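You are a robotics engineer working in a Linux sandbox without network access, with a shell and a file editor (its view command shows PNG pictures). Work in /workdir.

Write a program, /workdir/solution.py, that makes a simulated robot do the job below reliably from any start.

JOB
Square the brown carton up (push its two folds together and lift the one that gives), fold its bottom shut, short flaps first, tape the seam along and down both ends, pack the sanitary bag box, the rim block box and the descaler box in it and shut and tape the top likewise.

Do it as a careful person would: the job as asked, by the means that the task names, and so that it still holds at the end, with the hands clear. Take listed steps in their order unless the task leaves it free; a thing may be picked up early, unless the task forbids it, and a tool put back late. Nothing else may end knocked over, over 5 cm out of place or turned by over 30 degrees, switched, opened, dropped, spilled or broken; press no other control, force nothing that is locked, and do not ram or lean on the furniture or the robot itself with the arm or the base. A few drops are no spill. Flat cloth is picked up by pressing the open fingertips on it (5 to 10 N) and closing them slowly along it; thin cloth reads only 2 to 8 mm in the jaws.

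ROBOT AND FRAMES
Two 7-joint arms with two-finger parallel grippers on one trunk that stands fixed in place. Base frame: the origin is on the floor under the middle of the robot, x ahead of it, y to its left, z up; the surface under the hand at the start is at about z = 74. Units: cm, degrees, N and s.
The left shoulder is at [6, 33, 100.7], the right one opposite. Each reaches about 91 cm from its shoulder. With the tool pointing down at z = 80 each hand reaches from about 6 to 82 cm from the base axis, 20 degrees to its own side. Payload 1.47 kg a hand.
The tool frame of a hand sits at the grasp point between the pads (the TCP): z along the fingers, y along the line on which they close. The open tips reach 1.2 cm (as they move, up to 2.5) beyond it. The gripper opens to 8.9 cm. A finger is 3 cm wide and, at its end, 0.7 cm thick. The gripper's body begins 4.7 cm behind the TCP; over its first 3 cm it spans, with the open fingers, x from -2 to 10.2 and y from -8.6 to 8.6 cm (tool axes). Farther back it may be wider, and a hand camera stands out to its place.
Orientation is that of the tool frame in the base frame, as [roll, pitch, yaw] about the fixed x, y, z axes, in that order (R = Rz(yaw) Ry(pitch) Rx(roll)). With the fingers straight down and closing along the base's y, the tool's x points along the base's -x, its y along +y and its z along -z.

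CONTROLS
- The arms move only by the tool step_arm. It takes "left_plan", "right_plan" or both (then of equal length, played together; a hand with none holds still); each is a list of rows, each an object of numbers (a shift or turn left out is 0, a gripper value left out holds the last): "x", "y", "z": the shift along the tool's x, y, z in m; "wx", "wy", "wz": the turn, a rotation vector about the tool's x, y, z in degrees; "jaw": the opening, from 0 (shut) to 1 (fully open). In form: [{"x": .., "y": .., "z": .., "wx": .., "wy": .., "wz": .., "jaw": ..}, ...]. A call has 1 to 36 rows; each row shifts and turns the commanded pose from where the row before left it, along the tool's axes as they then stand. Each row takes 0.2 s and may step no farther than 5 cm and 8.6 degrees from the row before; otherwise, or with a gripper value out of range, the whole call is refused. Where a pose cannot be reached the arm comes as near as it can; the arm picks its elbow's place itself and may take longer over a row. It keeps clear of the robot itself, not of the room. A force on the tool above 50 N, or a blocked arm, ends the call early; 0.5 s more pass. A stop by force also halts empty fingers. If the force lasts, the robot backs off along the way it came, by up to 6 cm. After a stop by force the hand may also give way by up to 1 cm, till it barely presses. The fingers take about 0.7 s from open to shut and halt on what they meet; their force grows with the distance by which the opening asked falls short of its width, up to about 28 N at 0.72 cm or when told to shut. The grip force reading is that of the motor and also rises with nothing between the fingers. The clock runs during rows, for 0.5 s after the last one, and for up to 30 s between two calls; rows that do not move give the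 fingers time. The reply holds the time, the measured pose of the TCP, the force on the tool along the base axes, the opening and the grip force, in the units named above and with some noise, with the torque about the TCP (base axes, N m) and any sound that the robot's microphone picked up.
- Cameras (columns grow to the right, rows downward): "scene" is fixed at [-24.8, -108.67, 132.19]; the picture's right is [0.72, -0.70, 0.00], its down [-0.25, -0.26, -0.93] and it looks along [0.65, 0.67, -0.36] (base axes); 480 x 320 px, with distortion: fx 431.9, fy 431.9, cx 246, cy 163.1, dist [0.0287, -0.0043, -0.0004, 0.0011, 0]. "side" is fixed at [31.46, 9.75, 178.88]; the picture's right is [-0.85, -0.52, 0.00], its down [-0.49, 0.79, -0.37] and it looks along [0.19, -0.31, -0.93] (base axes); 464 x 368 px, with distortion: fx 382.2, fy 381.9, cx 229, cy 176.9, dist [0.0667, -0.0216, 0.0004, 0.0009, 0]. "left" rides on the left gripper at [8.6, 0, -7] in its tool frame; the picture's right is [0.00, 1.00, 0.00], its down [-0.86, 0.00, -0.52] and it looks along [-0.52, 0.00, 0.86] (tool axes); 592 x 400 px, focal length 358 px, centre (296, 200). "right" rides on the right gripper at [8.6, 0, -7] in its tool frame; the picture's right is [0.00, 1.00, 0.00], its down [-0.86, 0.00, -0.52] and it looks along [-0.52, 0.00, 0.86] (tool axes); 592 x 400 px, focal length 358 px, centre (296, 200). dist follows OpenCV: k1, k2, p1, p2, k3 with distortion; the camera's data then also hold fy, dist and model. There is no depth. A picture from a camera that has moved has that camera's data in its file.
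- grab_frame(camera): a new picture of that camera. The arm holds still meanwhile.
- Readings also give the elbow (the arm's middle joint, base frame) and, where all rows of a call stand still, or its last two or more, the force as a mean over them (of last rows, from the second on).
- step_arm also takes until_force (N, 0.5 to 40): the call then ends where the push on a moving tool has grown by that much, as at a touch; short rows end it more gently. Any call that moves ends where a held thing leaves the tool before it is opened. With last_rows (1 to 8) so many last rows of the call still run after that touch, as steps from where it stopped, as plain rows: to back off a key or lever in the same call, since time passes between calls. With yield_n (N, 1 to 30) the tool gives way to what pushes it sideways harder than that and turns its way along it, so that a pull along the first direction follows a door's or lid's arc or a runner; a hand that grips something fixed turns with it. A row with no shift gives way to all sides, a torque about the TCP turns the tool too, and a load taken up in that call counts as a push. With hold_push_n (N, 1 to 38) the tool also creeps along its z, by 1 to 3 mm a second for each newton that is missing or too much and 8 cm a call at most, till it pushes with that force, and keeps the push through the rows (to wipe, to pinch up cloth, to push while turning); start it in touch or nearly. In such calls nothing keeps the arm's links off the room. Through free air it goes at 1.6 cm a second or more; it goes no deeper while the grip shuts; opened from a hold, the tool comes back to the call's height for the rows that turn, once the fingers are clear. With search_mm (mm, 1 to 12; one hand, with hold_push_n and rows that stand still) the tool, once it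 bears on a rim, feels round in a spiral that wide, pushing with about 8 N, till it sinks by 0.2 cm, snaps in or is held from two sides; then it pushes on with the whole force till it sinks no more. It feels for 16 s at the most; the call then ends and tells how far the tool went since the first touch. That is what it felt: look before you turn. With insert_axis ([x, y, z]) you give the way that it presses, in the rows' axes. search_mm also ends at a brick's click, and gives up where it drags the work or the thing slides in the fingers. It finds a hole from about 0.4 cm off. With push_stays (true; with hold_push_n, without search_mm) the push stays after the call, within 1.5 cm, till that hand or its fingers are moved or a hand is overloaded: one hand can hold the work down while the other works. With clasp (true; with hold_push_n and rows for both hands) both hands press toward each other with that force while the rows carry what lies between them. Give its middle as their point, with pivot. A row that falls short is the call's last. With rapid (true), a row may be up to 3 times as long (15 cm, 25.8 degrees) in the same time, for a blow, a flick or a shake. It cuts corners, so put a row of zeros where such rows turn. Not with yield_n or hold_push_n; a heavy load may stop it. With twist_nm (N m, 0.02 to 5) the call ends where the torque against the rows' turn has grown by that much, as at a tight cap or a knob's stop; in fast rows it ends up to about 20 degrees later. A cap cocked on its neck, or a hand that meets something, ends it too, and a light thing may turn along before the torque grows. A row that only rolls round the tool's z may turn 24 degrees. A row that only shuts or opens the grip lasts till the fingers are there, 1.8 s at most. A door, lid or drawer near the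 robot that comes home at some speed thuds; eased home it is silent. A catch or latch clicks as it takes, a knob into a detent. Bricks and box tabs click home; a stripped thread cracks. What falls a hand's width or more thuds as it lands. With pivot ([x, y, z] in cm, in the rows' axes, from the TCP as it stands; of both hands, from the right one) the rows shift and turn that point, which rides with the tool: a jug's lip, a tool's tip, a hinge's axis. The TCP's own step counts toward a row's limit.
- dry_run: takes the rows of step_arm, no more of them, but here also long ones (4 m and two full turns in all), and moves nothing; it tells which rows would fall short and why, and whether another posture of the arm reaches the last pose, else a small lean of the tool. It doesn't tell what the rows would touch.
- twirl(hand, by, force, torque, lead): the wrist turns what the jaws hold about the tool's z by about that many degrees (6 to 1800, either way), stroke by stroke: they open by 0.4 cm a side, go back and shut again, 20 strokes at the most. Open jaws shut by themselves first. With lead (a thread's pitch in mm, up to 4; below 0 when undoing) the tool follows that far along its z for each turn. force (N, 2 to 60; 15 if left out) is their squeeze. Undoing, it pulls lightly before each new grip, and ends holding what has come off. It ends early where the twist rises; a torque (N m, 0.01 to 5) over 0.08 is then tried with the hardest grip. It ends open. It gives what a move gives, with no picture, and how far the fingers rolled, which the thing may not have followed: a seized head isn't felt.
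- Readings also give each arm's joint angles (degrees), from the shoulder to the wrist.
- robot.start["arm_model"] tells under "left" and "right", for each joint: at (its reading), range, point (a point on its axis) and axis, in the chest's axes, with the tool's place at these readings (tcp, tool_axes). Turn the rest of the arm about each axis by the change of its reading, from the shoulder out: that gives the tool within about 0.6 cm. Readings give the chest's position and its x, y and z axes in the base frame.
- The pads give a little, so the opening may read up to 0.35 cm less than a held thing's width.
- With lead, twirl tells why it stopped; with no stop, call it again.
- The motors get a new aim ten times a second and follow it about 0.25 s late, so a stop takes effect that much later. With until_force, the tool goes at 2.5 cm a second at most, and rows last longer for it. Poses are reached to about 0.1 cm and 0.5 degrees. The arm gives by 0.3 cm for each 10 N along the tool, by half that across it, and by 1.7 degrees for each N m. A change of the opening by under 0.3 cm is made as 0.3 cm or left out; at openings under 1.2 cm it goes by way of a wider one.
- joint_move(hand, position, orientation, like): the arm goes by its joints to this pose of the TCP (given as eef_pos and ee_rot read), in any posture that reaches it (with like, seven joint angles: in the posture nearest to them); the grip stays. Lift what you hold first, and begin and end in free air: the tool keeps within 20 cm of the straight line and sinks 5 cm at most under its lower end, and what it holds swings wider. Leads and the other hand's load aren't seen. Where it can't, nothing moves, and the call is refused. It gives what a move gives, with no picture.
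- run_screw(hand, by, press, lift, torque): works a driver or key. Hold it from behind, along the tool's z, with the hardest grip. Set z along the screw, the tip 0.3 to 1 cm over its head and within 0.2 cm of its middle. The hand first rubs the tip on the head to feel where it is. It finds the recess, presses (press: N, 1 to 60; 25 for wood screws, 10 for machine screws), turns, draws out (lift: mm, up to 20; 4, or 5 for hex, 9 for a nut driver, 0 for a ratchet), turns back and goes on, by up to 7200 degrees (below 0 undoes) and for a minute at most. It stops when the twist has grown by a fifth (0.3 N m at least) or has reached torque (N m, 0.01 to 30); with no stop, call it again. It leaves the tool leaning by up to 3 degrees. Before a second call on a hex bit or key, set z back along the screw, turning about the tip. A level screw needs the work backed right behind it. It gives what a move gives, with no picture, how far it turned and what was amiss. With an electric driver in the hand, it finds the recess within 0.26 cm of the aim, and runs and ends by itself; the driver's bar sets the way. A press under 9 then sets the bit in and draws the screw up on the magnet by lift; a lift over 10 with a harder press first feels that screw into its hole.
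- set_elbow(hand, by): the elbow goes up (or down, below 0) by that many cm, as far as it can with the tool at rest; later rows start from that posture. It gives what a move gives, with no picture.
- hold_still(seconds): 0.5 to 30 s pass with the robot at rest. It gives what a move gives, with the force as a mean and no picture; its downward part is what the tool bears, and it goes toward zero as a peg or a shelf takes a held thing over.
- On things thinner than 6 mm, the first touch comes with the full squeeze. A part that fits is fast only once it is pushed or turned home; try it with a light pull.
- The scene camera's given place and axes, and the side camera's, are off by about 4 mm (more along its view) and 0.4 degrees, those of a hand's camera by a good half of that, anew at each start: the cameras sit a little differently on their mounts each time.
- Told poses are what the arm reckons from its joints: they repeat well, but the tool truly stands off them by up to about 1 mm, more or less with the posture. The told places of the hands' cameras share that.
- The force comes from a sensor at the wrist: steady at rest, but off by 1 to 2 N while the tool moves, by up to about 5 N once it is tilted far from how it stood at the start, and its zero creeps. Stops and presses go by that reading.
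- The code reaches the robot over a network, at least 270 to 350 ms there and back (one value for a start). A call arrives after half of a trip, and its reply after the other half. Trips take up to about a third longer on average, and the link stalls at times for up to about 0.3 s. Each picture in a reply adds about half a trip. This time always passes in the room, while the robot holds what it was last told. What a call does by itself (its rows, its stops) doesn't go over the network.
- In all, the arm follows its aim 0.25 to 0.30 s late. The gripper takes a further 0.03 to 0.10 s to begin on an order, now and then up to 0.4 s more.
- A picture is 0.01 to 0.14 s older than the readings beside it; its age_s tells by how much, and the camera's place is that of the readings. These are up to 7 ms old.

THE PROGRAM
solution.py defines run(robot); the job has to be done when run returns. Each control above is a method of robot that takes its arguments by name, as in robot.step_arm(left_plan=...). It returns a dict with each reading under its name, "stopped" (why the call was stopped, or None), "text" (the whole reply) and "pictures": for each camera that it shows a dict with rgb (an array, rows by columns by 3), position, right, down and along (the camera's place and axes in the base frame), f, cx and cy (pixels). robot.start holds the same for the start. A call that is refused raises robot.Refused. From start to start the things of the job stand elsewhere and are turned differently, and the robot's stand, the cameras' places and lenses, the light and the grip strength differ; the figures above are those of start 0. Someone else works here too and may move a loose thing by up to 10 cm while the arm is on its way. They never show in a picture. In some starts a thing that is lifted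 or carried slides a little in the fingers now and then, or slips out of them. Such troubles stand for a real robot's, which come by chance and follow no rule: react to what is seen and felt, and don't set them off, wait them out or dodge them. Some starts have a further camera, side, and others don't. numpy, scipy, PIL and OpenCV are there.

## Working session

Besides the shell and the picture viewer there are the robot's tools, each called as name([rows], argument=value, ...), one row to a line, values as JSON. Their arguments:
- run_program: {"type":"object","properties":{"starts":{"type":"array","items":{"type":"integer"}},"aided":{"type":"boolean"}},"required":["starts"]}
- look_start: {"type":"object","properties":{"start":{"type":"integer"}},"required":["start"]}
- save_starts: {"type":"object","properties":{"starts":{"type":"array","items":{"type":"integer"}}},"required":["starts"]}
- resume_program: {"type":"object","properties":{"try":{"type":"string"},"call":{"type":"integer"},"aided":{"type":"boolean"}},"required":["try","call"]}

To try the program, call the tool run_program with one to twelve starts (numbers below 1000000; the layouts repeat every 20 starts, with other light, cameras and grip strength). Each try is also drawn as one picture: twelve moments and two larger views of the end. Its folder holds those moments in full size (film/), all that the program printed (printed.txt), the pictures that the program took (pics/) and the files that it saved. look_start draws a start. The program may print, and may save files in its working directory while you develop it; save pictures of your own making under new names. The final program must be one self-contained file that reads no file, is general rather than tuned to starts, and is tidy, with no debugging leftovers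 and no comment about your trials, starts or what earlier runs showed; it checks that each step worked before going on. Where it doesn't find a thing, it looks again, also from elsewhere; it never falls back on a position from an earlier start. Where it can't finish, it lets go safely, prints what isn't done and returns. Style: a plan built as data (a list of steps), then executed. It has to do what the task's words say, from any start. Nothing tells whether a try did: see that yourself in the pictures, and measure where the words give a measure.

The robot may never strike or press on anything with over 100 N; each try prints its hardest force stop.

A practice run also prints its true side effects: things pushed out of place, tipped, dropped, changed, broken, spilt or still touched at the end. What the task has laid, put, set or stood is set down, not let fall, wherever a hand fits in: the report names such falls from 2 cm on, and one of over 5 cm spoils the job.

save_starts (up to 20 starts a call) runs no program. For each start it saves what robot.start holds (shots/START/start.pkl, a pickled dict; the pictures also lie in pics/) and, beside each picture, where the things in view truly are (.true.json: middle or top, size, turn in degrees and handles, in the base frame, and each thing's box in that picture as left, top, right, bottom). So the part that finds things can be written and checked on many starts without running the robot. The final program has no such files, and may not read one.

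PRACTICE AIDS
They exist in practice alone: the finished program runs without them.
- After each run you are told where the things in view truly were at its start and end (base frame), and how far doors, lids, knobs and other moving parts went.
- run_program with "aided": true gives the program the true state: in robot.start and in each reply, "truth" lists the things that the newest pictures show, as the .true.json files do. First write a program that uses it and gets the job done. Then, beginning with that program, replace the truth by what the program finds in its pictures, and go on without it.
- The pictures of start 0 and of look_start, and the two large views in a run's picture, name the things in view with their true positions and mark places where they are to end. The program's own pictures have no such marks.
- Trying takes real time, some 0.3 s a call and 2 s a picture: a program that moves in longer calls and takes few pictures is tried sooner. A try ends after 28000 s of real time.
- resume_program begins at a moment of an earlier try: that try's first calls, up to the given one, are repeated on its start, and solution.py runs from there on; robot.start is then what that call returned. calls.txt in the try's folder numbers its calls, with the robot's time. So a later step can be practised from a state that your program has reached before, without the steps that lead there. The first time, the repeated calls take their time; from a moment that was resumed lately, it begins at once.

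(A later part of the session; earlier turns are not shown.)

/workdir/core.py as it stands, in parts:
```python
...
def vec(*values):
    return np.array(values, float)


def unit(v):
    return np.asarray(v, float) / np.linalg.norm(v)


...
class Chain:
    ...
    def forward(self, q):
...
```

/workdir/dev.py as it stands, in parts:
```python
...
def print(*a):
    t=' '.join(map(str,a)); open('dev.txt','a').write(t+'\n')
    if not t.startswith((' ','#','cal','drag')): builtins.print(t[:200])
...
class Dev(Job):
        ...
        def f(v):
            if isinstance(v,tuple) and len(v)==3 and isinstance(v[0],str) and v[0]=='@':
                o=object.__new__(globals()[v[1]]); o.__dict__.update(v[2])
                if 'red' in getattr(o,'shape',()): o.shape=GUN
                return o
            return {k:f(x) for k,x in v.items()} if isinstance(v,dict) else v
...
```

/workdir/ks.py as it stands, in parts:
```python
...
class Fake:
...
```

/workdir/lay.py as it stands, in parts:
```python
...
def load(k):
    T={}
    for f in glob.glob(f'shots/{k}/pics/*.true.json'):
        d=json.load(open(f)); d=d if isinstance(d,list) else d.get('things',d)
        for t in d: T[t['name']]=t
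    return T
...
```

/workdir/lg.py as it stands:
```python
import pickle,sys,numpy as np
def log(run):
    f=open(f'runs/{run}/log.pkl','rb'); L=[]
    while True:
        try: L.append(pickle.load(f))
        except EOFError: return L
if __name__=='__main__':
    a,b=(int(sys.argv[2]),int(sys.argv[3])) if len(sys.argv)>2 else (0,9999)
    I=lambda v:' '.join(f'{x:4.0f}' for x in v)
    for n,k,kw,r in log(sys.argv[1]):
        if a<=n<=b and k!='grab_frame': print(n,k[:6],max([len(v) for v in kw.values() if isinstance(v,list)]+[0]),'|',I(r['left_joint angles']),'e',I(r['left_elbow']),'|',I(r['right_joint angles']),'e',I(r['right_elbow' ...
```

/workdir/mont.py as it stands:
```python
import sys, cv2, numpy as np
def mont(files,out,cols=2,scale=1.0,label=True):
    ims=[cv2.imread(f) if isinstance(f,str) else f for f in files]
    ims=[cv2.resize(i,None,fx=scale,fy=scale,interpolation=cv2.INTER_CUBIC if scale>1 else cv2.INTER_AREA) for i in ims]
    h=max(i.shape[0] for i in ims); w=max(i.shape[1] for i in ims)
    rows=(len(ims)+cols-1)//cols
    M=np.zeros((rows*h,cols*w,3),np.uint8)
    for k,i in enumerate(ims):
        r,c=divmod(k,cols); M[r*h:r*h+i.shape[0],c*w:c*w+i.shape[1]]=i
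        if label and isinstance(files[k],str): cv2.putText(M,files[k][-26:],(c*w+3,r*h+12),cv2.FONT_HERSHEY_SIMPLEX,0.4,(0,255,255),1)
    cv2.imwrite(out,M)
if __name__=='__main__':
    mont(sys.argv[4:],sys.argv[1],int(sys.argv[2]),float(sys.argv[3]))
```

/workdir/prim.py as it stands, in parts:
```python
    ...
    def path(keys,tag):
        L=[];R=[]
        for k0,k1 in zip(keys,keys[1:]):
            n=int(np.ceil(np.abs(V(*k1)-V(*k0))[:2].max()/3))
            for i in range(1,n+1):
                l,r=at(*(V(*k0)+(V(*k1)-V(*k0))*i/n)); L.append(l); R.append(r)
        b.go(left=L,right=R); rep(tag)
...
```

```bash
cd /workdir; grep -h "crack\|  open" runs/061*/dev.txt | cut -c1-60; grep -A32 "## check the bottom" runs/061_start15/dev.txt | cut -c1-150; grep -h -A1 "clasped" runs/061*/dev.txt | grep -v "^--" | cut -c1-100
```

```text
  crack 67 L[ 0 27  0] R[  0 -27   0] w4.9,4.9 C[ 43.9 -12.6
  open 74 L[0 3 1] R[-1 -2  0] w4.9,4.9 C[ 44.  -12.9  89.7]
  crack 62 L[-1 23  0] R[  1 -23   0] w4.9,4.9 C[ 43.9 -31.6
  open 70 L[1 2 0] R[ 0 -2  0] w4.9,4.9 C[ 43.8 -31.9  89.7]
  crack 66 L[ 0 24  0] R[  0 -23   0] w4.9,4.9 C[ 44.9 -28.3
  open 73 L[0 4 1] R[ 0 -3  0] w4.9,4.9 C[ 44.8 -28.5  89.7]
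  crack 63 L[ 2 25  1] R[ -3 -26   0] w4.9,4.8 C[ 42.  -20.2
  open 70 L[0 3 1] R[-1 -2  1] w4.9,4.9 C[ 41.8 -20.7  89.6]
  crack 66 L[ 0 25  0] R[  0 -24   0] w4.9,4.9 C[ 44.3 -27.8
  open 73 L[0 4 1] R[ 1 -2  1] w4.9,4.9 C[ 44.2 -28.   89.7]
  crack 66 L[-1 23  1] R[  0 -24   0] w4.9,4.9 C[ 45.5 -23. 
  open 73 L[0 4 1] R[ 0 -2  0] w4.9,4.9 C[ 45.5 -23.3  89.7]
## check the bottom seam call 147 t=347
   STOP stopped (left hand): the arm was blocked (forearm on something outside); the commanded pose is now the measured one
  saw9 standing a0.97 err[-0.2  0.1] 0.2 th86 [ 99  91  91 100] | C[ 42.8 -19.7  87.6] e240 az-1.0 th88 b:90,90,90,90 t:1,0,0,0
  tape (-10, 0.2) 0.72
  tape (-6, 0.2) 0.72
  tape (-2, 0.2) 0.73
  tape (2, 0.2) 0.73
  tape (6, 0.2) 0.73
  tape (10, 0.2) 0.73
  tape (-12.35, -2.5) 0.23
  tape (12.35, -2.5) 0.61
## turn the carton over call 157 t=362
  clasped 372 L[ 4 12  2] R[ -3 -12   0] w7.2,7.1 C[ 43.2 -19.4  87.7] e241 az-1.0 th88 b:90,90,90,90 t:1,0,0,0 
  spin 381 L[ 3 12  2] R[ -2 -10   2] w7.3,7.3 C[ 44.7 -20.5  87. ] e261 az-0.0 th88 b:90,90,90,90 t:1,0,0,0 
   q [ 16  32   5 121 103  80 -65] [-68  28  26 135  60  90 -67]
  spin 387 L[ 2 10  6] R[ 0 -8  3] w7.3,7.3 C[ 41.8 -20.2  82.8] e263 az-0.0 th88 b:90,90,90,89 t:1,2,0,3 
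   q [  25   28    2  118   86   58 -141] [ -69   18   36  139   50   67 -150]
   STOP stopped (left hand): the arm was blocked (forearm on something outside); the commanded pose is now the measured one
  saw11 upright a0.97 err[ 3.2 -1.5] -0.3 th91 [ 6  7 -2 13] | C[ 41.8 -19.4  82.8] e241 az-0.0 th88 b:90,89,90,89 t:1,1,0,1
## spread the long flaps call 174 t=404
   q [  50   18   10   89  -10   63 -146] [-30   4  39 105   5  82  38]
  spread 415 L[ 0  8 36] R[-1  0  0] w0.0,0.0 C[ 39.2 -18.1  83.4] e243 az0.1 th88 b:90,89,90,89 t:1,1,0,1 
   STOP stopped (left hand): the arm was blocked (forearm on something outside); the commanded pose is now the measured one
  saw12 upright a0.97 err[ 3.2 -1.5] -0.9 th90 [ 6  4 -3 13] | C[ 40.6 -19.   82.8] e243 az-0.0 th88 b:90,89,90,89 t:1,1,0,1
Could not spread the long flaps: the long flaps are still in the way.
  trouble 428 L[2 2 1] R[0 0 0] w8.9,8.9 C[ 40.6 -19.   82.8] e243 az-0.0 th88 b:90,89,90,89 t:1,1,0,1 
   q [ 41 -23   2 123   3  43   5] [-46 -28  -1 119  44  89 -38]
## let go call 184 t=428
   STOP stopped in row 3 (left hand): the arm was blocked (forearm on something outside); the commanded pose is now the measured one
Could not let go: a move was stopped: stopped in row 3 (left hand): the arm was blocked (forearm on something outside); the commanded pose is now the 
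  trouble 435 L[2 2 2] R[0 0 0] w8.9,8.9 C[ 40.6 -19.   82.8] e243 az-0.0 th88 b:90,89,90,89 t:1,1,0,1 
   q [ 35 -24   8 122   7  46   2] [-46 -28  -2 117  44  91 -38]
## let go call 188 t=435
  clasped 373 L[ 3 10  0] R[ -2 -10   0] w7.3,7.2 C[ 43.5 -18.4  87.7] e240 az-1.0 th88 b:90,90,90,9
  spin 382 L[ 2 10 -3] R[ -3 -10   1] w7.3,7.3 C[ 44.8 -20.1  88.7] e260 az-0.1 th88 b:90,90,90,90 t
  clasped 363 L[ 3 12  2] R[ -3 -13   0] w7.3,7.3 C[ 43.8 -20.1  87.7] e241 az-1.0 th88 b:90,90,90,9
  spin 370 L[ 2  8 -2] R[ -1 -10   0] w7.3,7.4 C[ 44.2 -21.   88.4] e260 az-0.0 th88 b:90,90,90,90 t
  clasped 372 L[ 4 12  2] R[ -3 -12   0] w7.2,7.1 C[ 43.2 -19.4  87.7] e241 az-1.0 th88 b:90,90,90,9
  spin 381 L[ 3 12  2] R[ -2 -10   2] w7.3,7.3 C[ 44.7 -20.5  87. ] e261 az-0.0 th88 b:90,90,90,90 t
  clasped 366 L[ 3 12  2] R[ -3 -13   0] w7.2,7.2 C[ 43.3 -19.8  87.7] e239 az-1.0 th88 b:90,90,90,9
  spin 375 L[ 1 10 -3] R[ -2 -10   1] w7.2,7.2 C[ 43.4 -20.3  86.4] e259 az-0.2 th88 b:90,90,90,90 t
  clasped 380 L[ 3 13  0] R[ -4 -13   0] w7.3,7.2 C[ 43.5 -19.9  87.7] e240 az-1.0 th88 b:90,90,90,9
  spin 389 L[ 2 11 -3] R[-3 -9  4] w7.2,7.3 C[ 44.8 -20.6  88.6] e260 az-0.1 th88 b:90,90,90,90 t:1,
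  clasped 370 L[ 4 10  0] R[ -3 -11   0] w7.2,7.2 C[ 43.5 -19.5  87.7] e241 az-1.0 th88 b:90,90,90,9
  spin 380 L[ 5 10 -3] R[ -3 -10   2] w7.2,7.3 C[ 45.2 -20.6  87.6] e260 az-0.0 th88 b:90,90,90,90 t
```

View /workdir/runs/061_start15/film.png

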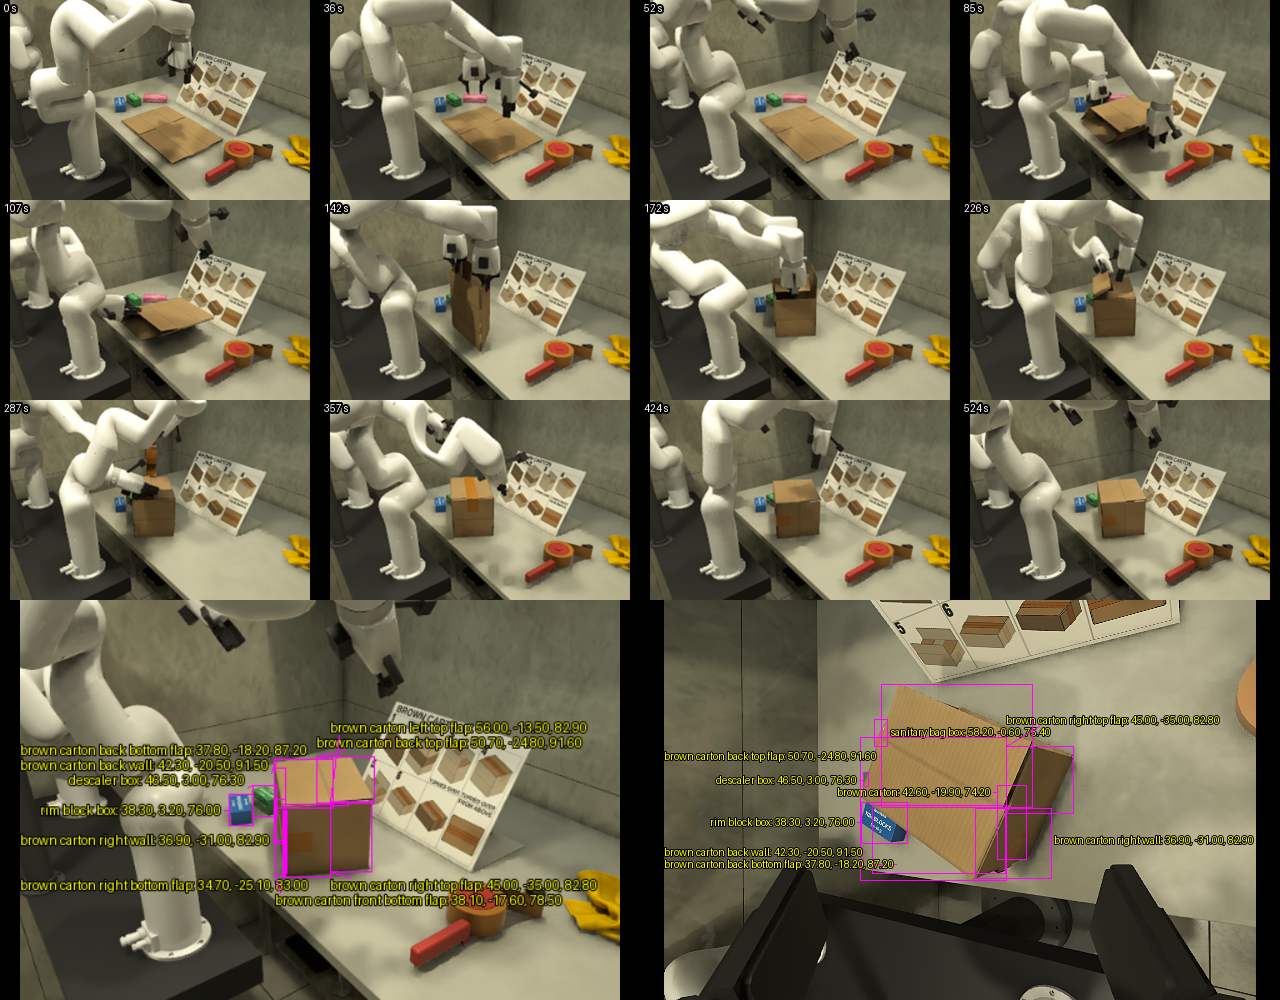

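```bash
cd /workdir; grep -c "STOP" runs/061*/dev.txt; python3 - <<'EOF'
import sys; sys.path.insert(0,'/workdir')
from lg import log
from ks import *
R=Fake(15)
for n,k,kw,r in log('061_start15'):
    if r.get('stopped') and 'blocked' in r['stopped'] or (k=='joint_move' and kw['hand']=='left' and n<170):
        p,F,P,_=R.C['left'].forward(vec(*r['left_joint angles']))
        print(n,k[:5],'STOP' if r['stopped'] else '    ',vec(*r['left_joint angles']).round(),'el',P[3].round(),'w',P[5].round(),'w7',P[6].round(),'tcp',p.round(),vec(*kw.get('position',[0])).round())
EOF
ls shots/15/pics runs/061_start15/pics | head -20; python3 mont.py v/a.png 2 1.2 shots/15/pics/*scene.png runs/061_start15/pics/006_left.png runs/061_start15/film/07*.png runs/061_start15/film/10*.png
```

```text
runs/061_start12/dev.txt:0
runs/061_start13/dev.txt:13
runs/061_start15/dev.txt:16
runs/061_start17/dev.txt:0
runs/061_start29/dev.txt:1
runs/061_start36/dev.txt:2
2 joint      [ 11. -14.  -0. 114.  32.  76. -86.] el [  4.  33. 130.] w [ 38.  27. 132.] w7 [ 46.  22. 124.] tcp [ 46.  14. 112.] [ 46.  14. 112.]
7 joint STOP [ 28. -24.   7. 114.  -8.  70.  19.] el [ -1.  36. 130.] w [ 28.  16. 137.] w7 [ 37.  12. 131.] tcp [ 43.  11. 117.] [ 42.  10. 120.]
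12 joint      [ 30.   7.   5. 108.  -1.  65. 125.] el [ 13.  28. 129.] w [ 41.   9. 122.] w7 [ 48.   4. 112.] tcp [48.  4. 97.] [48.  4. 97.]
23 joint STOP [ 48. -23.   0. 124.  -6.  34.  62.] el [  2.  38. 130.] w [ 25.  11. 130.] w7 [ 33.   2. 129.] tcp [ 41.  -5. 118.] [ 41.  -4. 118.]
37 joint STOP [ 44. -23.   2. 125.  -2.  37.  63.] el [  1.  37. 130.] w [ 26.  13. 130.] w7 [ 34.   4. 128.] tcp [ 42.  -3. 116.] [ 41.  -2. 118.]
42 joint      [  80.   17.   12.  139.   58.  -69. -105.] el [  7.  20. 127.] w [ 5. -1. 99.] w7 [ 15.  -6. 104.] tcp [ 27. -15. 102.] [ 27. -15. 102.]
50 joint STOP [ 50. -17.  -9. 117.  18.  46.  24.] el [  4.  36. 130.] w [ 31.  13. 132.] w7 [ 39.   5. 128.] tcp [ 43.  -3. 116.] [ 39.   0. 119.]
64 joint STOP [ 35. -22.   4. 118.   7.  47.  39.] el [  1.  36. 130.] w [ 28.  14. 134.] w7 [ 37.   6. 130.] tcp [ 43.   0. 118.] [ 40.   4. 118.]
73 joint STOP [ 33. -23.   6. 119.  11.  47.  54.] el [ -0.  36. 130.] w [ 27.  14. 134.] w7 [ 36.   7. 130.] tcp [ 42.  -0. 118.] [ 40.   4. 118.]
78 joint      [   8.   16.    1.  104.   79.  108. -121.] el [ 19.  31. 127.] w [ 52.  26. 117.] w7 [ 53.  14. 113.] tcp [ 46.   1. 113.] [ 46.   1. 113.]
90 joint      [43. -9.  2. 96.  0. 92. 16.] el [  6.  32. 130.] w [ 30.   8. 140.] w7 [ 35.   3. 130.] tcp [ 35.   3. 115.] [ 35.   3. 115.]
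91 joint      [ 71.  -4.   2. 115. -77.  41.  95.] el [  7.  30. 130.] w [ 17.  -4. 125.] w7 [ 21. -14. 121.] tcp [ 33. -21. 114.] [ 33. -21. 114.]
148 joint      [ 28. -20.   0. 134.  53.  34.  -1.] el [  2.  35. 130.] w [ 32.  19. 123.] w7 [ 42.  14. 118.] tcp [ 47.   4. 108.] [ 47.   4. 108.]
153 joint STOP [ 30. -23.   1. 134.  44.  35.   9.] el [  0.  36. 130.] w [ 30.  18. 125.] w7 [ 40.  13. 121.] tcp [ 45.   3. 110.] [ 40.   4. 118.]
170 joint STOP [ 35. -22.   0. 123.  15.  47.  14.] el [  1.  37. 130.] w [ 29.  16. 131.] w7 [ 39.   9. 127.] tcp [ 43.   2. 114.] [ 40.   4. 118.]
179 joint STOP [ 41. -23.   2. 123.   3.  43.   5.] el [  1.  37. 130.] w [ 26.  13. 131.] w7 [ 35.   5. 128.] tcp [ 41.  -2. 116.] [ 41.   3. 118.]
187 step_ STOP [ 35. -24.   8. 122.   7.  46.   2.] el [ -0.  37. 130.] w [ 25.  13. 132.] w7 [ 34.   5. 129.] tcp [ 40.  -2. 117.] [0.]
192 joint STOP [ 29. -27.  13. 121.  11.  50.   0.] el [ -2.  36. 129.] w [ 24.  13. 134.] w7 [ 33.   6. 131.] tcp [ 39.  -1. 119.] [ 40.   4. 118.]
201 joint STOP [ 40. -24.   4. 124.   2.  43.   4.] el [  0.  37. 130.] w [ 25.  13. 131.] w7 [ 34.   4. 128.] tcp [ 40.  -2. 116.] [ 40.   4. 118.]
209 step_ STOP [ 34. -25.  10. 123.   5.  46.   0.] el [ -1.  37. 129.] w [ 24.  12. 132.] w7 [ 33.   4. 129.] tcp [ 39.  -2. 116.] [0.]
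214 joint STOP [ 29. -28.  14. 121.   9.  51.   0.] el [ -3.  36. 129.] w [ 23.  13. 134.] w7 [ 32.   5. 131.] tcp [ 38.  -1. 119.] [ 41.   3. 118.]
223 joint STOP [ 40. -24.   4. 124.   2.  42.  11.] el [  0.  37. 130.] w [ 26.  13. 131.] w7 [ 34.   5. 128.] tcp [ 41.  -2. 116.] [ 41.   3. 118.]
231 step_ STOP [ 34. -25.  10. 123.   5.  45.   8.] el [ -1.  37. 129.] w [ 24.  13. 132.] w7 [ 33.   4. 129.] tcp [ 40.  -2. 117.] [0.]
runs/061_start15/pics:
000_left.json
000_left.png
000_right.json
000_right.png
000_scene.json
000_scene.png
000_side.json
000_side.png
006_left.json
006_left.png
007_right.json
007_right.png
012_left.json
012_left.png
013_right.json
013_right.png
018_left.json
018_left.png
019_right.json
```

View /workdir/v/a.png

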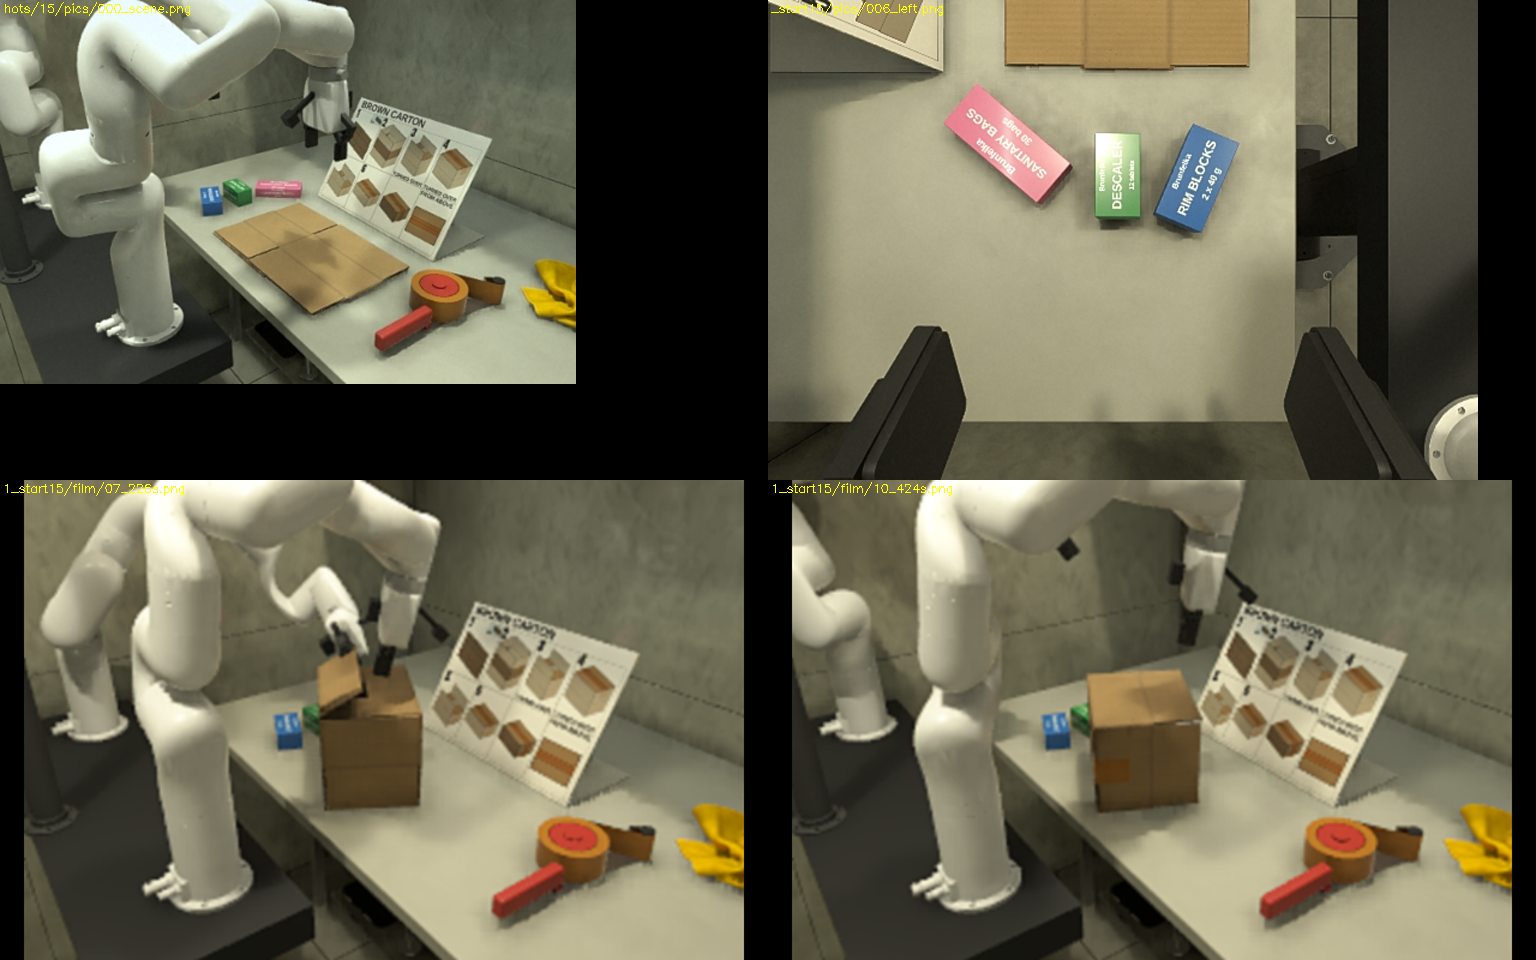

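```bash
cd /workdir; cat > /tmp/b.py <<'EOF'
import sys,glob,os; sys.path.insert(0,'/workdir')
from lg import log
from ks import *
for run in ('061_start13','061_start15','061_start29','061_start36','058_start9','061_start17','061_start12'):
    k=int(run.split('start')[1])%20; R=Fake(k); S=[];F=[]
    for n,kk,kw,r in log(run):
        if 'left_joint angles' not in r: continue
        p,Fr,P,D=R.C['left'].forward(vec(*r['left_joint angles']))
        (S if r.get('stopped') and 'blocked' in r['stopped'] else F).append((n,P[3],D[3],unit(P[5]-P[3]),unit(P[3]-P[0]),r.get('stopped')))
    print(run,len(S),{s[5][8:75] for s in S})
    for s in S[:9]: print('   ',s[0],s[1],(s[2]*100).round(),(s[3]*100).round())
    F.sort(key=lambda s:-s[1][1]); print('  free max',[(f[0],round(f[1][1],1)) for f in F[:5]])
for k in range(20):
    st=pickle.load(open(f'shots/{k}/start.pkl','rb')); print(k,st['left_elbow'][:2],st['right_elbow'][:2],end=' | ')
EOF
python3 /tmp/b.py; cat lay.py | head -20
```

```text
061_start13 11 {'(left hand): the arm was blocked; the commanded pose is now the mea', '(left hand): the arm was blocked (forearm on something outside); th'}
    7 [ -0.3  35.8 129.7] [55. 84.  4.] [ 82. -54.  21.]
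    50 [  0.8  36.9 129.8] [73. 68.  4.] [ 68. -74.   4.]
    64 [  0.   36.3 129.7] [64. 76.  5.] [ 76. -64.  10.]
    73 [  0.2  36.3 129.7] [64. 77.  4.] [ 76. -64.  10.]
    153 [  0.5  36.2 129.8] [53. 85.  1.] [ 84. -52. -12.]
    169 [  1.2  36.6 129.9] [59. 81. -0.] [ 81. -59.   2.]
    178 [  1.   37.4 129.7] [71. 71.  2.] [ 71. -71.   4.]
    248 [  0.4  36.4 129.8] [65. 76.  4.] [ 75. -65.  10.]
    268 [  0.4  36.4 129.7] [66. 75.  4.] [ 75. -66.   9.]
  free max [(39, np.float64(37.9)), (37, np.float64(37.8)), (38, np.float64(37.8)), (179, np.float64(37.4)), (180, np.float64(37.4))]
061_start15 16 {'in row 3 (left hand): the arm was blocked (forearm on something out', '(left hand): the arm was blocked; the commanded pose is now the mea', '(left hand): the arm was blocked (forearm on something outside); th'}
    7 [ -0.6  35.7 129.6] [55. 83.  5.] [ 81. -55.  21.]
    23 [  1.6  37.7 129.8] [75. 66.  0.] [ 66. -75.   1.]
    37 [  1.1  37.4 129.7] [71. 71.  1.] [ 71. -71.   1.]
    50 [  4.2  36.4 130.2] [66. 75. -5.] [ 75. -66.   5.]
    64 [  0.7  36.2 129.8] [63. 78.  3.] [ 77. -63.  11.]
    73 [ -0.   36.1 129.7] [62. 78.  4.] [ 77. -62.  11.]
    153 [  0.3  36.2 129.7] [51. 86.  1.] [ 85. -51. -15.]
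    170 [  0.9  36.5 129.8] [58. 81.  0.] [ 81. -58.   3.]
    179 [  0.8  37.2 129.7] [69. 73.  2.] [ 72. -69.   4.]
  free max [(25, np.float64(37.7)), (24, np.float64(37.7)), (38, np.float64(37.4)), (235, np.float64(37.4)), (39, np.float64(37.4))]
061_start29 0 set()
  free max [(321, np.float64(40.9)), (322, np.float64(40.9)), (323, np.float64(40.9)), (200, np.float64(40.8)), (293, np.float64(40.8))]
061_start36 0 set()
  free max [(64, np.float64(40.9)), (65, np.float64(40.8)), (66, np.float64(40.8)), (153, np.float64(40.8)), (154, np.float64(40.8))]
058_start9 0 set()
  free max [(37, np.float64(39.4)), (38, np.float64(39.4)), (39, np.float64(39.4)), (52, np.float64(39.1)), (53, np.float64(39.1))]
061_start17 0 set()
  free max [(257, np.float64(41.5)), (258, np.float64(41.5)), (259, np.float64(41.5)), (37, np.float64(40.9)), (38, np.float64(40.9))]
061_start12 0 set()
  free max [(1, np.float64(44.7)), (256, np.float64(41.0)), (257, np.float64(41.0)), (258, np.float64(41.0)), (50, np.float64(41.0))]
0 [3.8, 34.89] [8.22, -44.38] | 1 [7.41, 33.9] [10.19, -50.81] | 2 [6.0, 45.4] [3.89, -40.7] | 3 [5.38, 35.09] [16.91, -48.12] | 4 [7.81, 34.7] [6.61, -47.99] | 5 [8.31, 31.58] [8.99, -42.31] | 6 [8.41, 31.49] [9.6, -43.7] | 7 [7.3, 38.69] [5.9, -48.78] | 8 [8.2, 43.61] [8.99, -41.39] | 9 [11.79, 29.19] [4.7, -50.5] | 10 [8.51, 31.41] [6.7, -48.38] | 11 [7.8, 33.99] [5.49, -49.4] | 12 [7.11, 44.7] [9.29, -39.42] | 13 [11.59, 29.3] [4.8, -49.98] | 14 [9.4, 40.8] [8.49, -43.89] | 15 [7.1, 31.71] [7.79, -45.3] | 16 [5.1, 33.91] [9.19, -53.0] | 17 [3.9, 35.71] [6.9, -44.0] | 18 [7.61, 31.98] [7.31, -46.8] | 19 [23.09, 37.22] [4.49, -50.52] | import json,glob,numpy as np,cv2
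np.set_printoptions(precision=1,suppress=True)
def load(k):
    T={}
    for f in glob.glob(f'shots/{k}/pics/*.true.json'):
        d=json.load(open(f)); d=d if isinstance(d,list) else d.get('things',d)
        for t in d: T[t['name']]=t
    return T
def rect(c,yaw,a,b):
    u=np.array([np.cos(np.radians(yaw)),np.sin(np.radians(yaw))]); v=np.array([-u[1],u[0]]); return [np.array(c[:2])+u*i+v*j for i,j in ((a[0],b[0]),(a[1],b[0]),(a[1],b[1]),(a[0],b[1]))]
if __name__=='__main__':
  M=np.full((4*260,5*300,3),255,np.uint8)
  for k in range(20):
    T=load(k); r,c=divmod(k,5); P=lambda p:(int(c*300+120-p[1]*2.6),int(r*260+250-p[0]*3+0)) if 0 else (int(c*300+105-p[1]*2.6),int(r*260+245-p[0]*2.6))
    def poly(q,col): cv2.polylines(M,[np.array([P(p) for p in q])],True,col,1,cv2.LINE_AA)
    t=T['brown carton']; poly(rect(t['centre'],t['yaw'],(-12,29),(-13.6,13.6)),(0,80,160)); poly(rect(t['centre'],t['yaw'],(-15,-12),(-3.2,3.2)),(0,0,0)); poly(rect(t['centre'],t['yaw'],(29,32),(-3.2,3.2)),(0,0,0))
    for n,col in (('sanitary bag box',(200,0,255)),('rim block box',(255,0,0)),('descaler box',(0,160,0))):
        if n in T: g=T[n]; s=g['size']; poly(rect(g['centre'],g['yaw'],(-s[0]/2,s[0]/2),(-s[1]/2,s[1]/2)),col)
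    if 'red tape gun' in T:
        g=T['red tape gun']; poly(rect(g['centre'],g['yaw'],(-15.3,-2.3),(-2.8,-.8)),(0,0,255)); cv2.circle(M,P(rect(g['centre'],g['yaw'],(3.65,0),(.8,0))[0]),14,(0,0,255),1); cv2.circle(M,P(rect(g['centre'],g['yaw'],(14.15,0),(-5.05,0))[0]),3,(0,0,0),-1)
```

```bash
cd /workdir && ls && wc -l core.py things.py vis.py steps.py dev.py && cat mk.sh && cat t_full.py && cat core.py
```

```text
__pycache__
bp.py
core.py
cs.py
data
dev.py
gt.py
hv.py
ih.py
ikt.py
k1.py
k2.py
ka.sh
ko.py
kp.py
ks.py
kv.sh
last.sh
lay.py
lg.py
lib0.py
mk.sh
mont.py
old
pics
prim.py
pv.sh
runs
shots
solution.py
start0
steps.py
t.py
t_full.py
things.py
tt.py
v
vis.py
vt.py
vt2.py
  303 core.py
  111 things.py
  258 vis.py
  710 steps.py
   85 dev.py
 1467 total
cd /workdir; cat core.py things.py vis.py steps.py dev.py > solution.py
if [ -n "$1" ]; then python3 -c "
import sys;print('STATE=pickle.loads(%r)'%open(sys.argv[1],'rb').read())" runs/$1*/state$2.pkl >> solution.py; echo "RESUME=('$1',$2)" >> solution.py; fi
cat t.py >> solution.py; python3 -m py_compile solution.py; python3 -m pyflakes solution.py 2>/dev/null; date
def run(robot):
    job=Dev(robot); execute(job,PLAN); print('t',round(job.arms.reply['clock']),job.state())
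"""Squares a flat carton up, shuts and tapes its bottom, packs three boxes in it, and shuts and tapes its top."""
import contextlib
import copy
import re
from collections import Counter, namedtuple

import cv2
import numpy as np
from scipy.optimize import least_squares
from scipy.spatial.transform import Rotation

HANDS = ('left', 'right')
UP = np.array([0.0, 0.0, 1.0])
TABLE = 74.0

# The carton, between the middles of its boards (cm).
LONG, SHORT, BOARD = 24.35, 17.35, 0.35
HALF_WALL, FLAP = 5.05, 8.55
REACH = HALF_WALL + FLAP
FLOOR = 2 * BOARD

# The carton's place, and the heading of its seam, at which both arms reach all of it.
WORK_SPOT, SEAM_YAW = (44, -20.5), 240

# Each box's colour and size, and where along the seam it is set down in the carton and then pushed to.
GOODS = {'sanitary bag box': ('pink', (13.0, 5.5, 2.8), -2.0, -7.5),
         'rim block box': ('blue', (10.0, 5.2, 4.0), 2.5, 7.5),
         'descaler box': ('green', (8.5, 4.6, 4.6), 0.0, 0.0)}


class Trouble(Exception):
    """A step did not come out as it should."""


class OutOfReach(Trouble):
    """A hand fell short of its goal."""


# ---------------------------------------------------------------- geometry

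def vec(*values):
    return np.array(values, float)


def unit(v):
    return np.asarray(v, float) / np.linalg.norm(v)


def cos_sin(degrees):
    return np.cos(np.radians(degrees)), np.sin(np.radians(degrees))


def heading(degrees):
    return vec(*cos_sin(degrees), 0)


def bearing(v):
    return np.degrees(np.arctan2(v[1], v[0]))


def wrap(degrees, period=360):
    return (degrees + period / 2) % period - period / 2


def turn(axis, degrees):
    return cv2.Rodrigues(unit(axis) * np.radians(degrees))[0]


def axes(z, x):
    """Tool axes with the fingers along z and the camera toward x."""
    z = unit(z)
    x = unit(x - z * (x @ z))
    return np.column_stack([x, np.cross(z, x), z])


def at_height(point, height):
    return vec(point[0], point[1], TABLE + height)


def between(keys, count):
    """The keys, with so many even steps from each to the next."""
    keys = np.array(keys, float)
    return [a + (b - a) * k / count for a, b in zip(keys, keys[1:]) for k in range(1, count + 1)]


def tip_length(jaw):
    return np.interp(jaw, [0, 0.5, 0.8, 1], [2.4, 2.35, 1.85, 1.2])


def finger_pose(tip, frame, jaw):
    """The pose that puts the fingertips' edge, on the side away from the camera, at tip."""
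    return tip - frame @ vec(-1.5, 0, tip_length(jaw)), frame, jaw


def side_hand(tip, out, lean, roll=0, jaw=0.55):
    """Fingers down and leaning toward out, camera outward, swung about out by roll."""
    c, s = cos_sin(lean)
    return finger_pose(tip, turn(out, roll) @ axes(-UP * c - out * s, out), jaw)


def low_hand(tip, out, lean, jaw=0):
    """Fingers leaning toward out, camera on top."""
    c, s = cos_sin(lean)
    return finger_pose(tip, axes(-UP * c - out * s, -out), jaw)


def camera_pose(place, along, down):
    """The tool pose that puts the hand's camera at place."""
    along = unit(along)
    down = unit(down - along * (down @ along))
    mount = np.column_stack([vec(0, 1, 0), vec(-0.856, 0, -0.517), vec(-0.517, 0, 0.856)])
    frame = Rotation.from_matrix(np.column_stack([np.cross(down, along), down, along]) @ mount.T).as_matrix()
    return place - frame @ vec(8.6, 0, -7), frame, None


def shifted(pose, by, jaw=None):
    return pose[0] + by, pose[1], jaw


def raised(pose, height):
    """The pose, lifted to that height over the table if it is lower."""
    return shifted(pose, max(0, TABLE + height - pose[0][2]) * UP)


def span(a, b, step, swing):
    """How many steps of so many cm and degrees lead from one pose to another."""
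    angle = np.degrees(np.linalg.norm(cv2.Rodrigues(a[1].T @ b[1])[0]))
    return max(1, int(np.ceil(max(np.linalg.norm(b[0] - a[0]) / step, angle / swing) - 1e-6)))


def cut(a, b, count):
    """So many even steps from one pose to another."""
    rotation = Rotation.from_matrix(a[1].T @ b[1]).as_rotvec()
    return [(a[0] + (b[0] - a[0]) * k, a[1] @ cv2.Rodrigues(rotation * k)[0], b[2]) for k in np.arange(1, count + 1) / count]


def both(poses):
    """Splits a list of (left pose, right pose) into the two hands' ways."""
    return dict(zip(HANDS, map(list, zip(*poses))))


# ---------------------------------------------------------------- the arms

class Chain:
    """One arm's joints, to foresee how a way turns them."""

    def __init__(self, model, chest, chest_axes):
        self.rest = vec(*model['at'])
        self.low, self.high = np.array(model['range'], float).T
        self.points = np.array(model['point']) @ chest_axes + chest
        self.axes = np.array([unit(a) for a in model['axis']]) @ chest_axes
        self.tcp = vec(*model['tcp']) @ chest_axes + chest
        self.frame = (np.array(model['tool_axes']) @ chest_axes).T

    def forward(self, q):
        R, t, points, directions = np.eye(3), np.zeros(3), [], []
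        for point, axis, angle in zip(self.points, self.axes, q - self.rest):
            points.append(R @ point + t)
            directions.append(R @ axis)
            step = turn(axis, angle)
            t, R = t + R @ (point - step @ point), R @ step
        return R @ self.tcp + t, R @ self.frame, np.array(points), np.array(directions)

    def follow(self, pose, q, free=np.ones(7)):
        """The joint angles near q that reach the pose, and what they miss it by."""
        for _ in range(40):
            p, R, points, directions = self.forward(q)
            error = np.r_[pose[0] - p, 20 * cv2.Rodrigues(pose[1] @ R.T)[0].ravel()]
            if np.linalg.norm(error) < 0.05:
                break
            J = np.vstack([np.cross(directions, p - points).T, 20 * directions.T]) * free
            change = np.degrees(J.T @ np.linalg.solve(J @ J.T + 0.5 * np.eye(6), error))
            q = np.clip(q + change * min(1, 15 / np.abs(change).max()), self.low, self.high)
        return q, np.linalg.norm(error)

    def posture(self, pose, way=()):
        """Joint angles with the elbow up that reach the pose and stay clear of their limits along the way from there."""
        def cost(q):
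            total, least, jerk = 0.2 * abs(q[1]) + 0.2 * abs(q[2]) + 15 * (q[5] < 0), np.inf, 0
            for ahead in poses:
                before, (q, miss) = q, self.follow(ahead, q)
                if miss > 3:
                    return 1000 + total
                least, jerk = np.minimum(least, np.minimum(q - self.low, self.high - q)), max(jerk, *np.abs(q - before)[3:])
                total += 10 * miss
            return total + np.maximum(0, 40 - least).sum() + 2 * max(0, jerk - 10)

        poses = [pose] + [p for leg in zip([pose, *way], way) for p in cut(*leg, span(*leg, 4, 8))]
        wrists = [(0, 70), (-90, 70), (90, 70)] + [(0, -50)] * bool(way)
        seeds = [vec(20, 10, swivel, 110, *wrist, roll)
                 for swivel in ((0, -35, 35) if way else (0,)) for wrist in wrists for roll in (0, -110, 110)]
        found = sorted((self.follow(pose, seed, vec(1, 1, 0, 1, 1, 1, 1)) for seed in seeds), key=lambda t: t[1])
        return min({tuple(q // 5): q for q, miss in found if miss < found[0][1] + 0.1}.values(), key=cost)


class Arms:
    """Moves the hands through poses (position, axes, jaw) given in the base frame."""

    def __init__(self, robot, model):
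        self.robot = robot
        self.reply = robot.hold_still(seconds=0.5)
        chest, chest_axes = vec(*self.reply['chest position']), np.array(self.reply['chest axes'])
        self.chains = {h: Chain(model[h], chest, chest_axes) for h in HANDS}
        self.aim = {h: self.pose(h) for h in HANDS}
        self.sounds = ''
        self.laden = set()

    def pose(self, hand):
        frame = Rotation.from_euler('xyz', self.reply[hand + '_ee_rot'], degrees=True).as_matrix()
        return vec(*self.reply[hand + '_eef_pos']), frame, None

    def joints(self, hand):
        return vec(*self.reply[hand + '_joint angles'])

    def force(self, hand):
        return vec(*self.reply[hand + '_contact_force'])

    def opening(self, hand):
        return self.reply[hand + '_gripper_width']

    def wait(self, seconds=0.5):
        self.reply = self.robot.hold_still(seconds=seconds)

    def grip(self, **jaws):
        self.reply = self.robot.step_arm(**{h + '_plan': [{'jaw': float(j)}] for h, j in jaws.items()})

    def track(self, ways, step, swing):
        """The hands' ways, cut into equally many poses that lie one row apart."""
        tracks = {h: [self.aim[h]] for h in ways}
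        for i in range(max(map(len, ways.values()))):
            legs = {h: (tracks[h][-1], way[min(i, len(way) - 1)]) for h, way in ways.items()}
            count = max(span(*leg, step, swing) for leg in legs.values())
            for h, leg in legs.items():
                tracks[h] += cut(*leg, count)
        return tracks

    @staticmethod
    def row(a, b):
        values = [*a[1].T @ (b[0] - a[0]) / 100, *Rotation.from_matrix(a[1].T @ b[1]).as_rotvec(degrees=True)]
        row = dict(zip(('x', 'y', 'z', 'wx', 'wy', 'wz'), map(float, values)))
        return row if b[2] is None else {**row, 'jaw': float(b[2])}

    def go(self, step=4.0, swing=8.0, touch=None, **ways):
        """Takes each named hand through its pose or poses. With touch, tells whether it met something."""
        ways = {h: [way] if isinstance(way, tuple) else list(way) for h, way in ways.items()}
        tracks = self.track(ways, step, swing)
        extra = {'until_force': touch} if touch else {}
        self.sounds = ''
        while len(next(iter(tracks.values()))) > 1:
            plans = {h + '_plan': [self.row(a, b) for a, b in zip(t, t[1:37])] for h, t in tracks.items()}
            self.reply = self.robot.step_arm(**plans, **extra)
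            self.sounds += ' '.join(line for line in self.reply['text'].split('\n') if line.startswith('heard'))
            stop = self.reply['stopped']
            if not stop:
                tracks = {h: t[36:] or t[-1:] for h, t in tracks.items()}
                continue
            idle = {h: [self.aim[h]] for h in HANDS if h not in ways}
            self.aim = {h: self.pose(h) for h in HANDS}
            if touch and 'as was asked' in stop:
                return True
            if 'left the tool' not in stop or any(h + ' hand' in stop for h in self.laden):
                raise Trouble('a move was stopped: ' + stop)
            done = int(re.search(r'row (\d+)', stop).group(1)) if 'row ' in stop else 36
            ways = {**idle, **{h: t[done:] or t[-1:] for h, t in tracks.items()}}
            tracks = self.track(ways, step, swing)
        self.settle({h: way[-1] for h, way in ways.items()})
        return False

    def settle(self, goals):
        """Checks that the hands came to their goals, but for what they give under load."""
        short = []
        for h, goal in goals.items():
            here, load = self.pose(h), np.linalg.norm(self.force(h))
            miss = np.linalg.norm(here[0] - goal[0]) - 0.1 * load
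            twist = np.degrees(Rotation.from_matrix(here[1].T @ goal[1]).magnitude()) - 0.5 * load
            self.aim[h] = here if miss > 0.4 or twist > 2 else goal
            if miss > 1.5 or twist > 6:
                short.append(f'the {h} hand fell short by {miss:.1f} cm and {twist:.0f} degrees')
        if short:
            raise OutOfReach(' and '.join(short))

    def travel(self, **goals):
        """Moves straight through free air to the goals, turning the hands the way that keeps their joints in range."""
        ways = {}
        for h, goal in goals.items():
            chain, start, q = self.chains[h], self.aim[h][0], self.joints(h)
            change = chain.posture(goal) - q
            ways[h] = [(start + k * (goal[0] - start), chain.forward(q + k * change)[1], goal[2])
                       for k in np.arange(1, 6) / 6] + [goal]
        self.go(step=5.0, swing=8.3, **ways)

    def swing(self, hand, goal, way=()):
        """Moves by the joints, high over the things, into a posture that suits the way that is to follow."""
        try:
            self.reply = self.robot.joint_move(
                hand=hand, position=goal[0].tolist(), like=self.chains[hand].posture(goal, way).tolist(),
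                orientation=Rotation.from_matrix(goal[1]).as_euler('xyz', degrees=True).tolist())
            self.aim[hand] = self.pose(hand)
        except self.robot.Refused as refusal:  #D
            print('   refused', hand, self.joints(hand), self.chains[hand].posture(goal, way), str(refusal)[:200])  #D
            self.travel(**{hand: goal})  #D
        except self.robot.Refused:
            self.travel(**{hand: goal})
```

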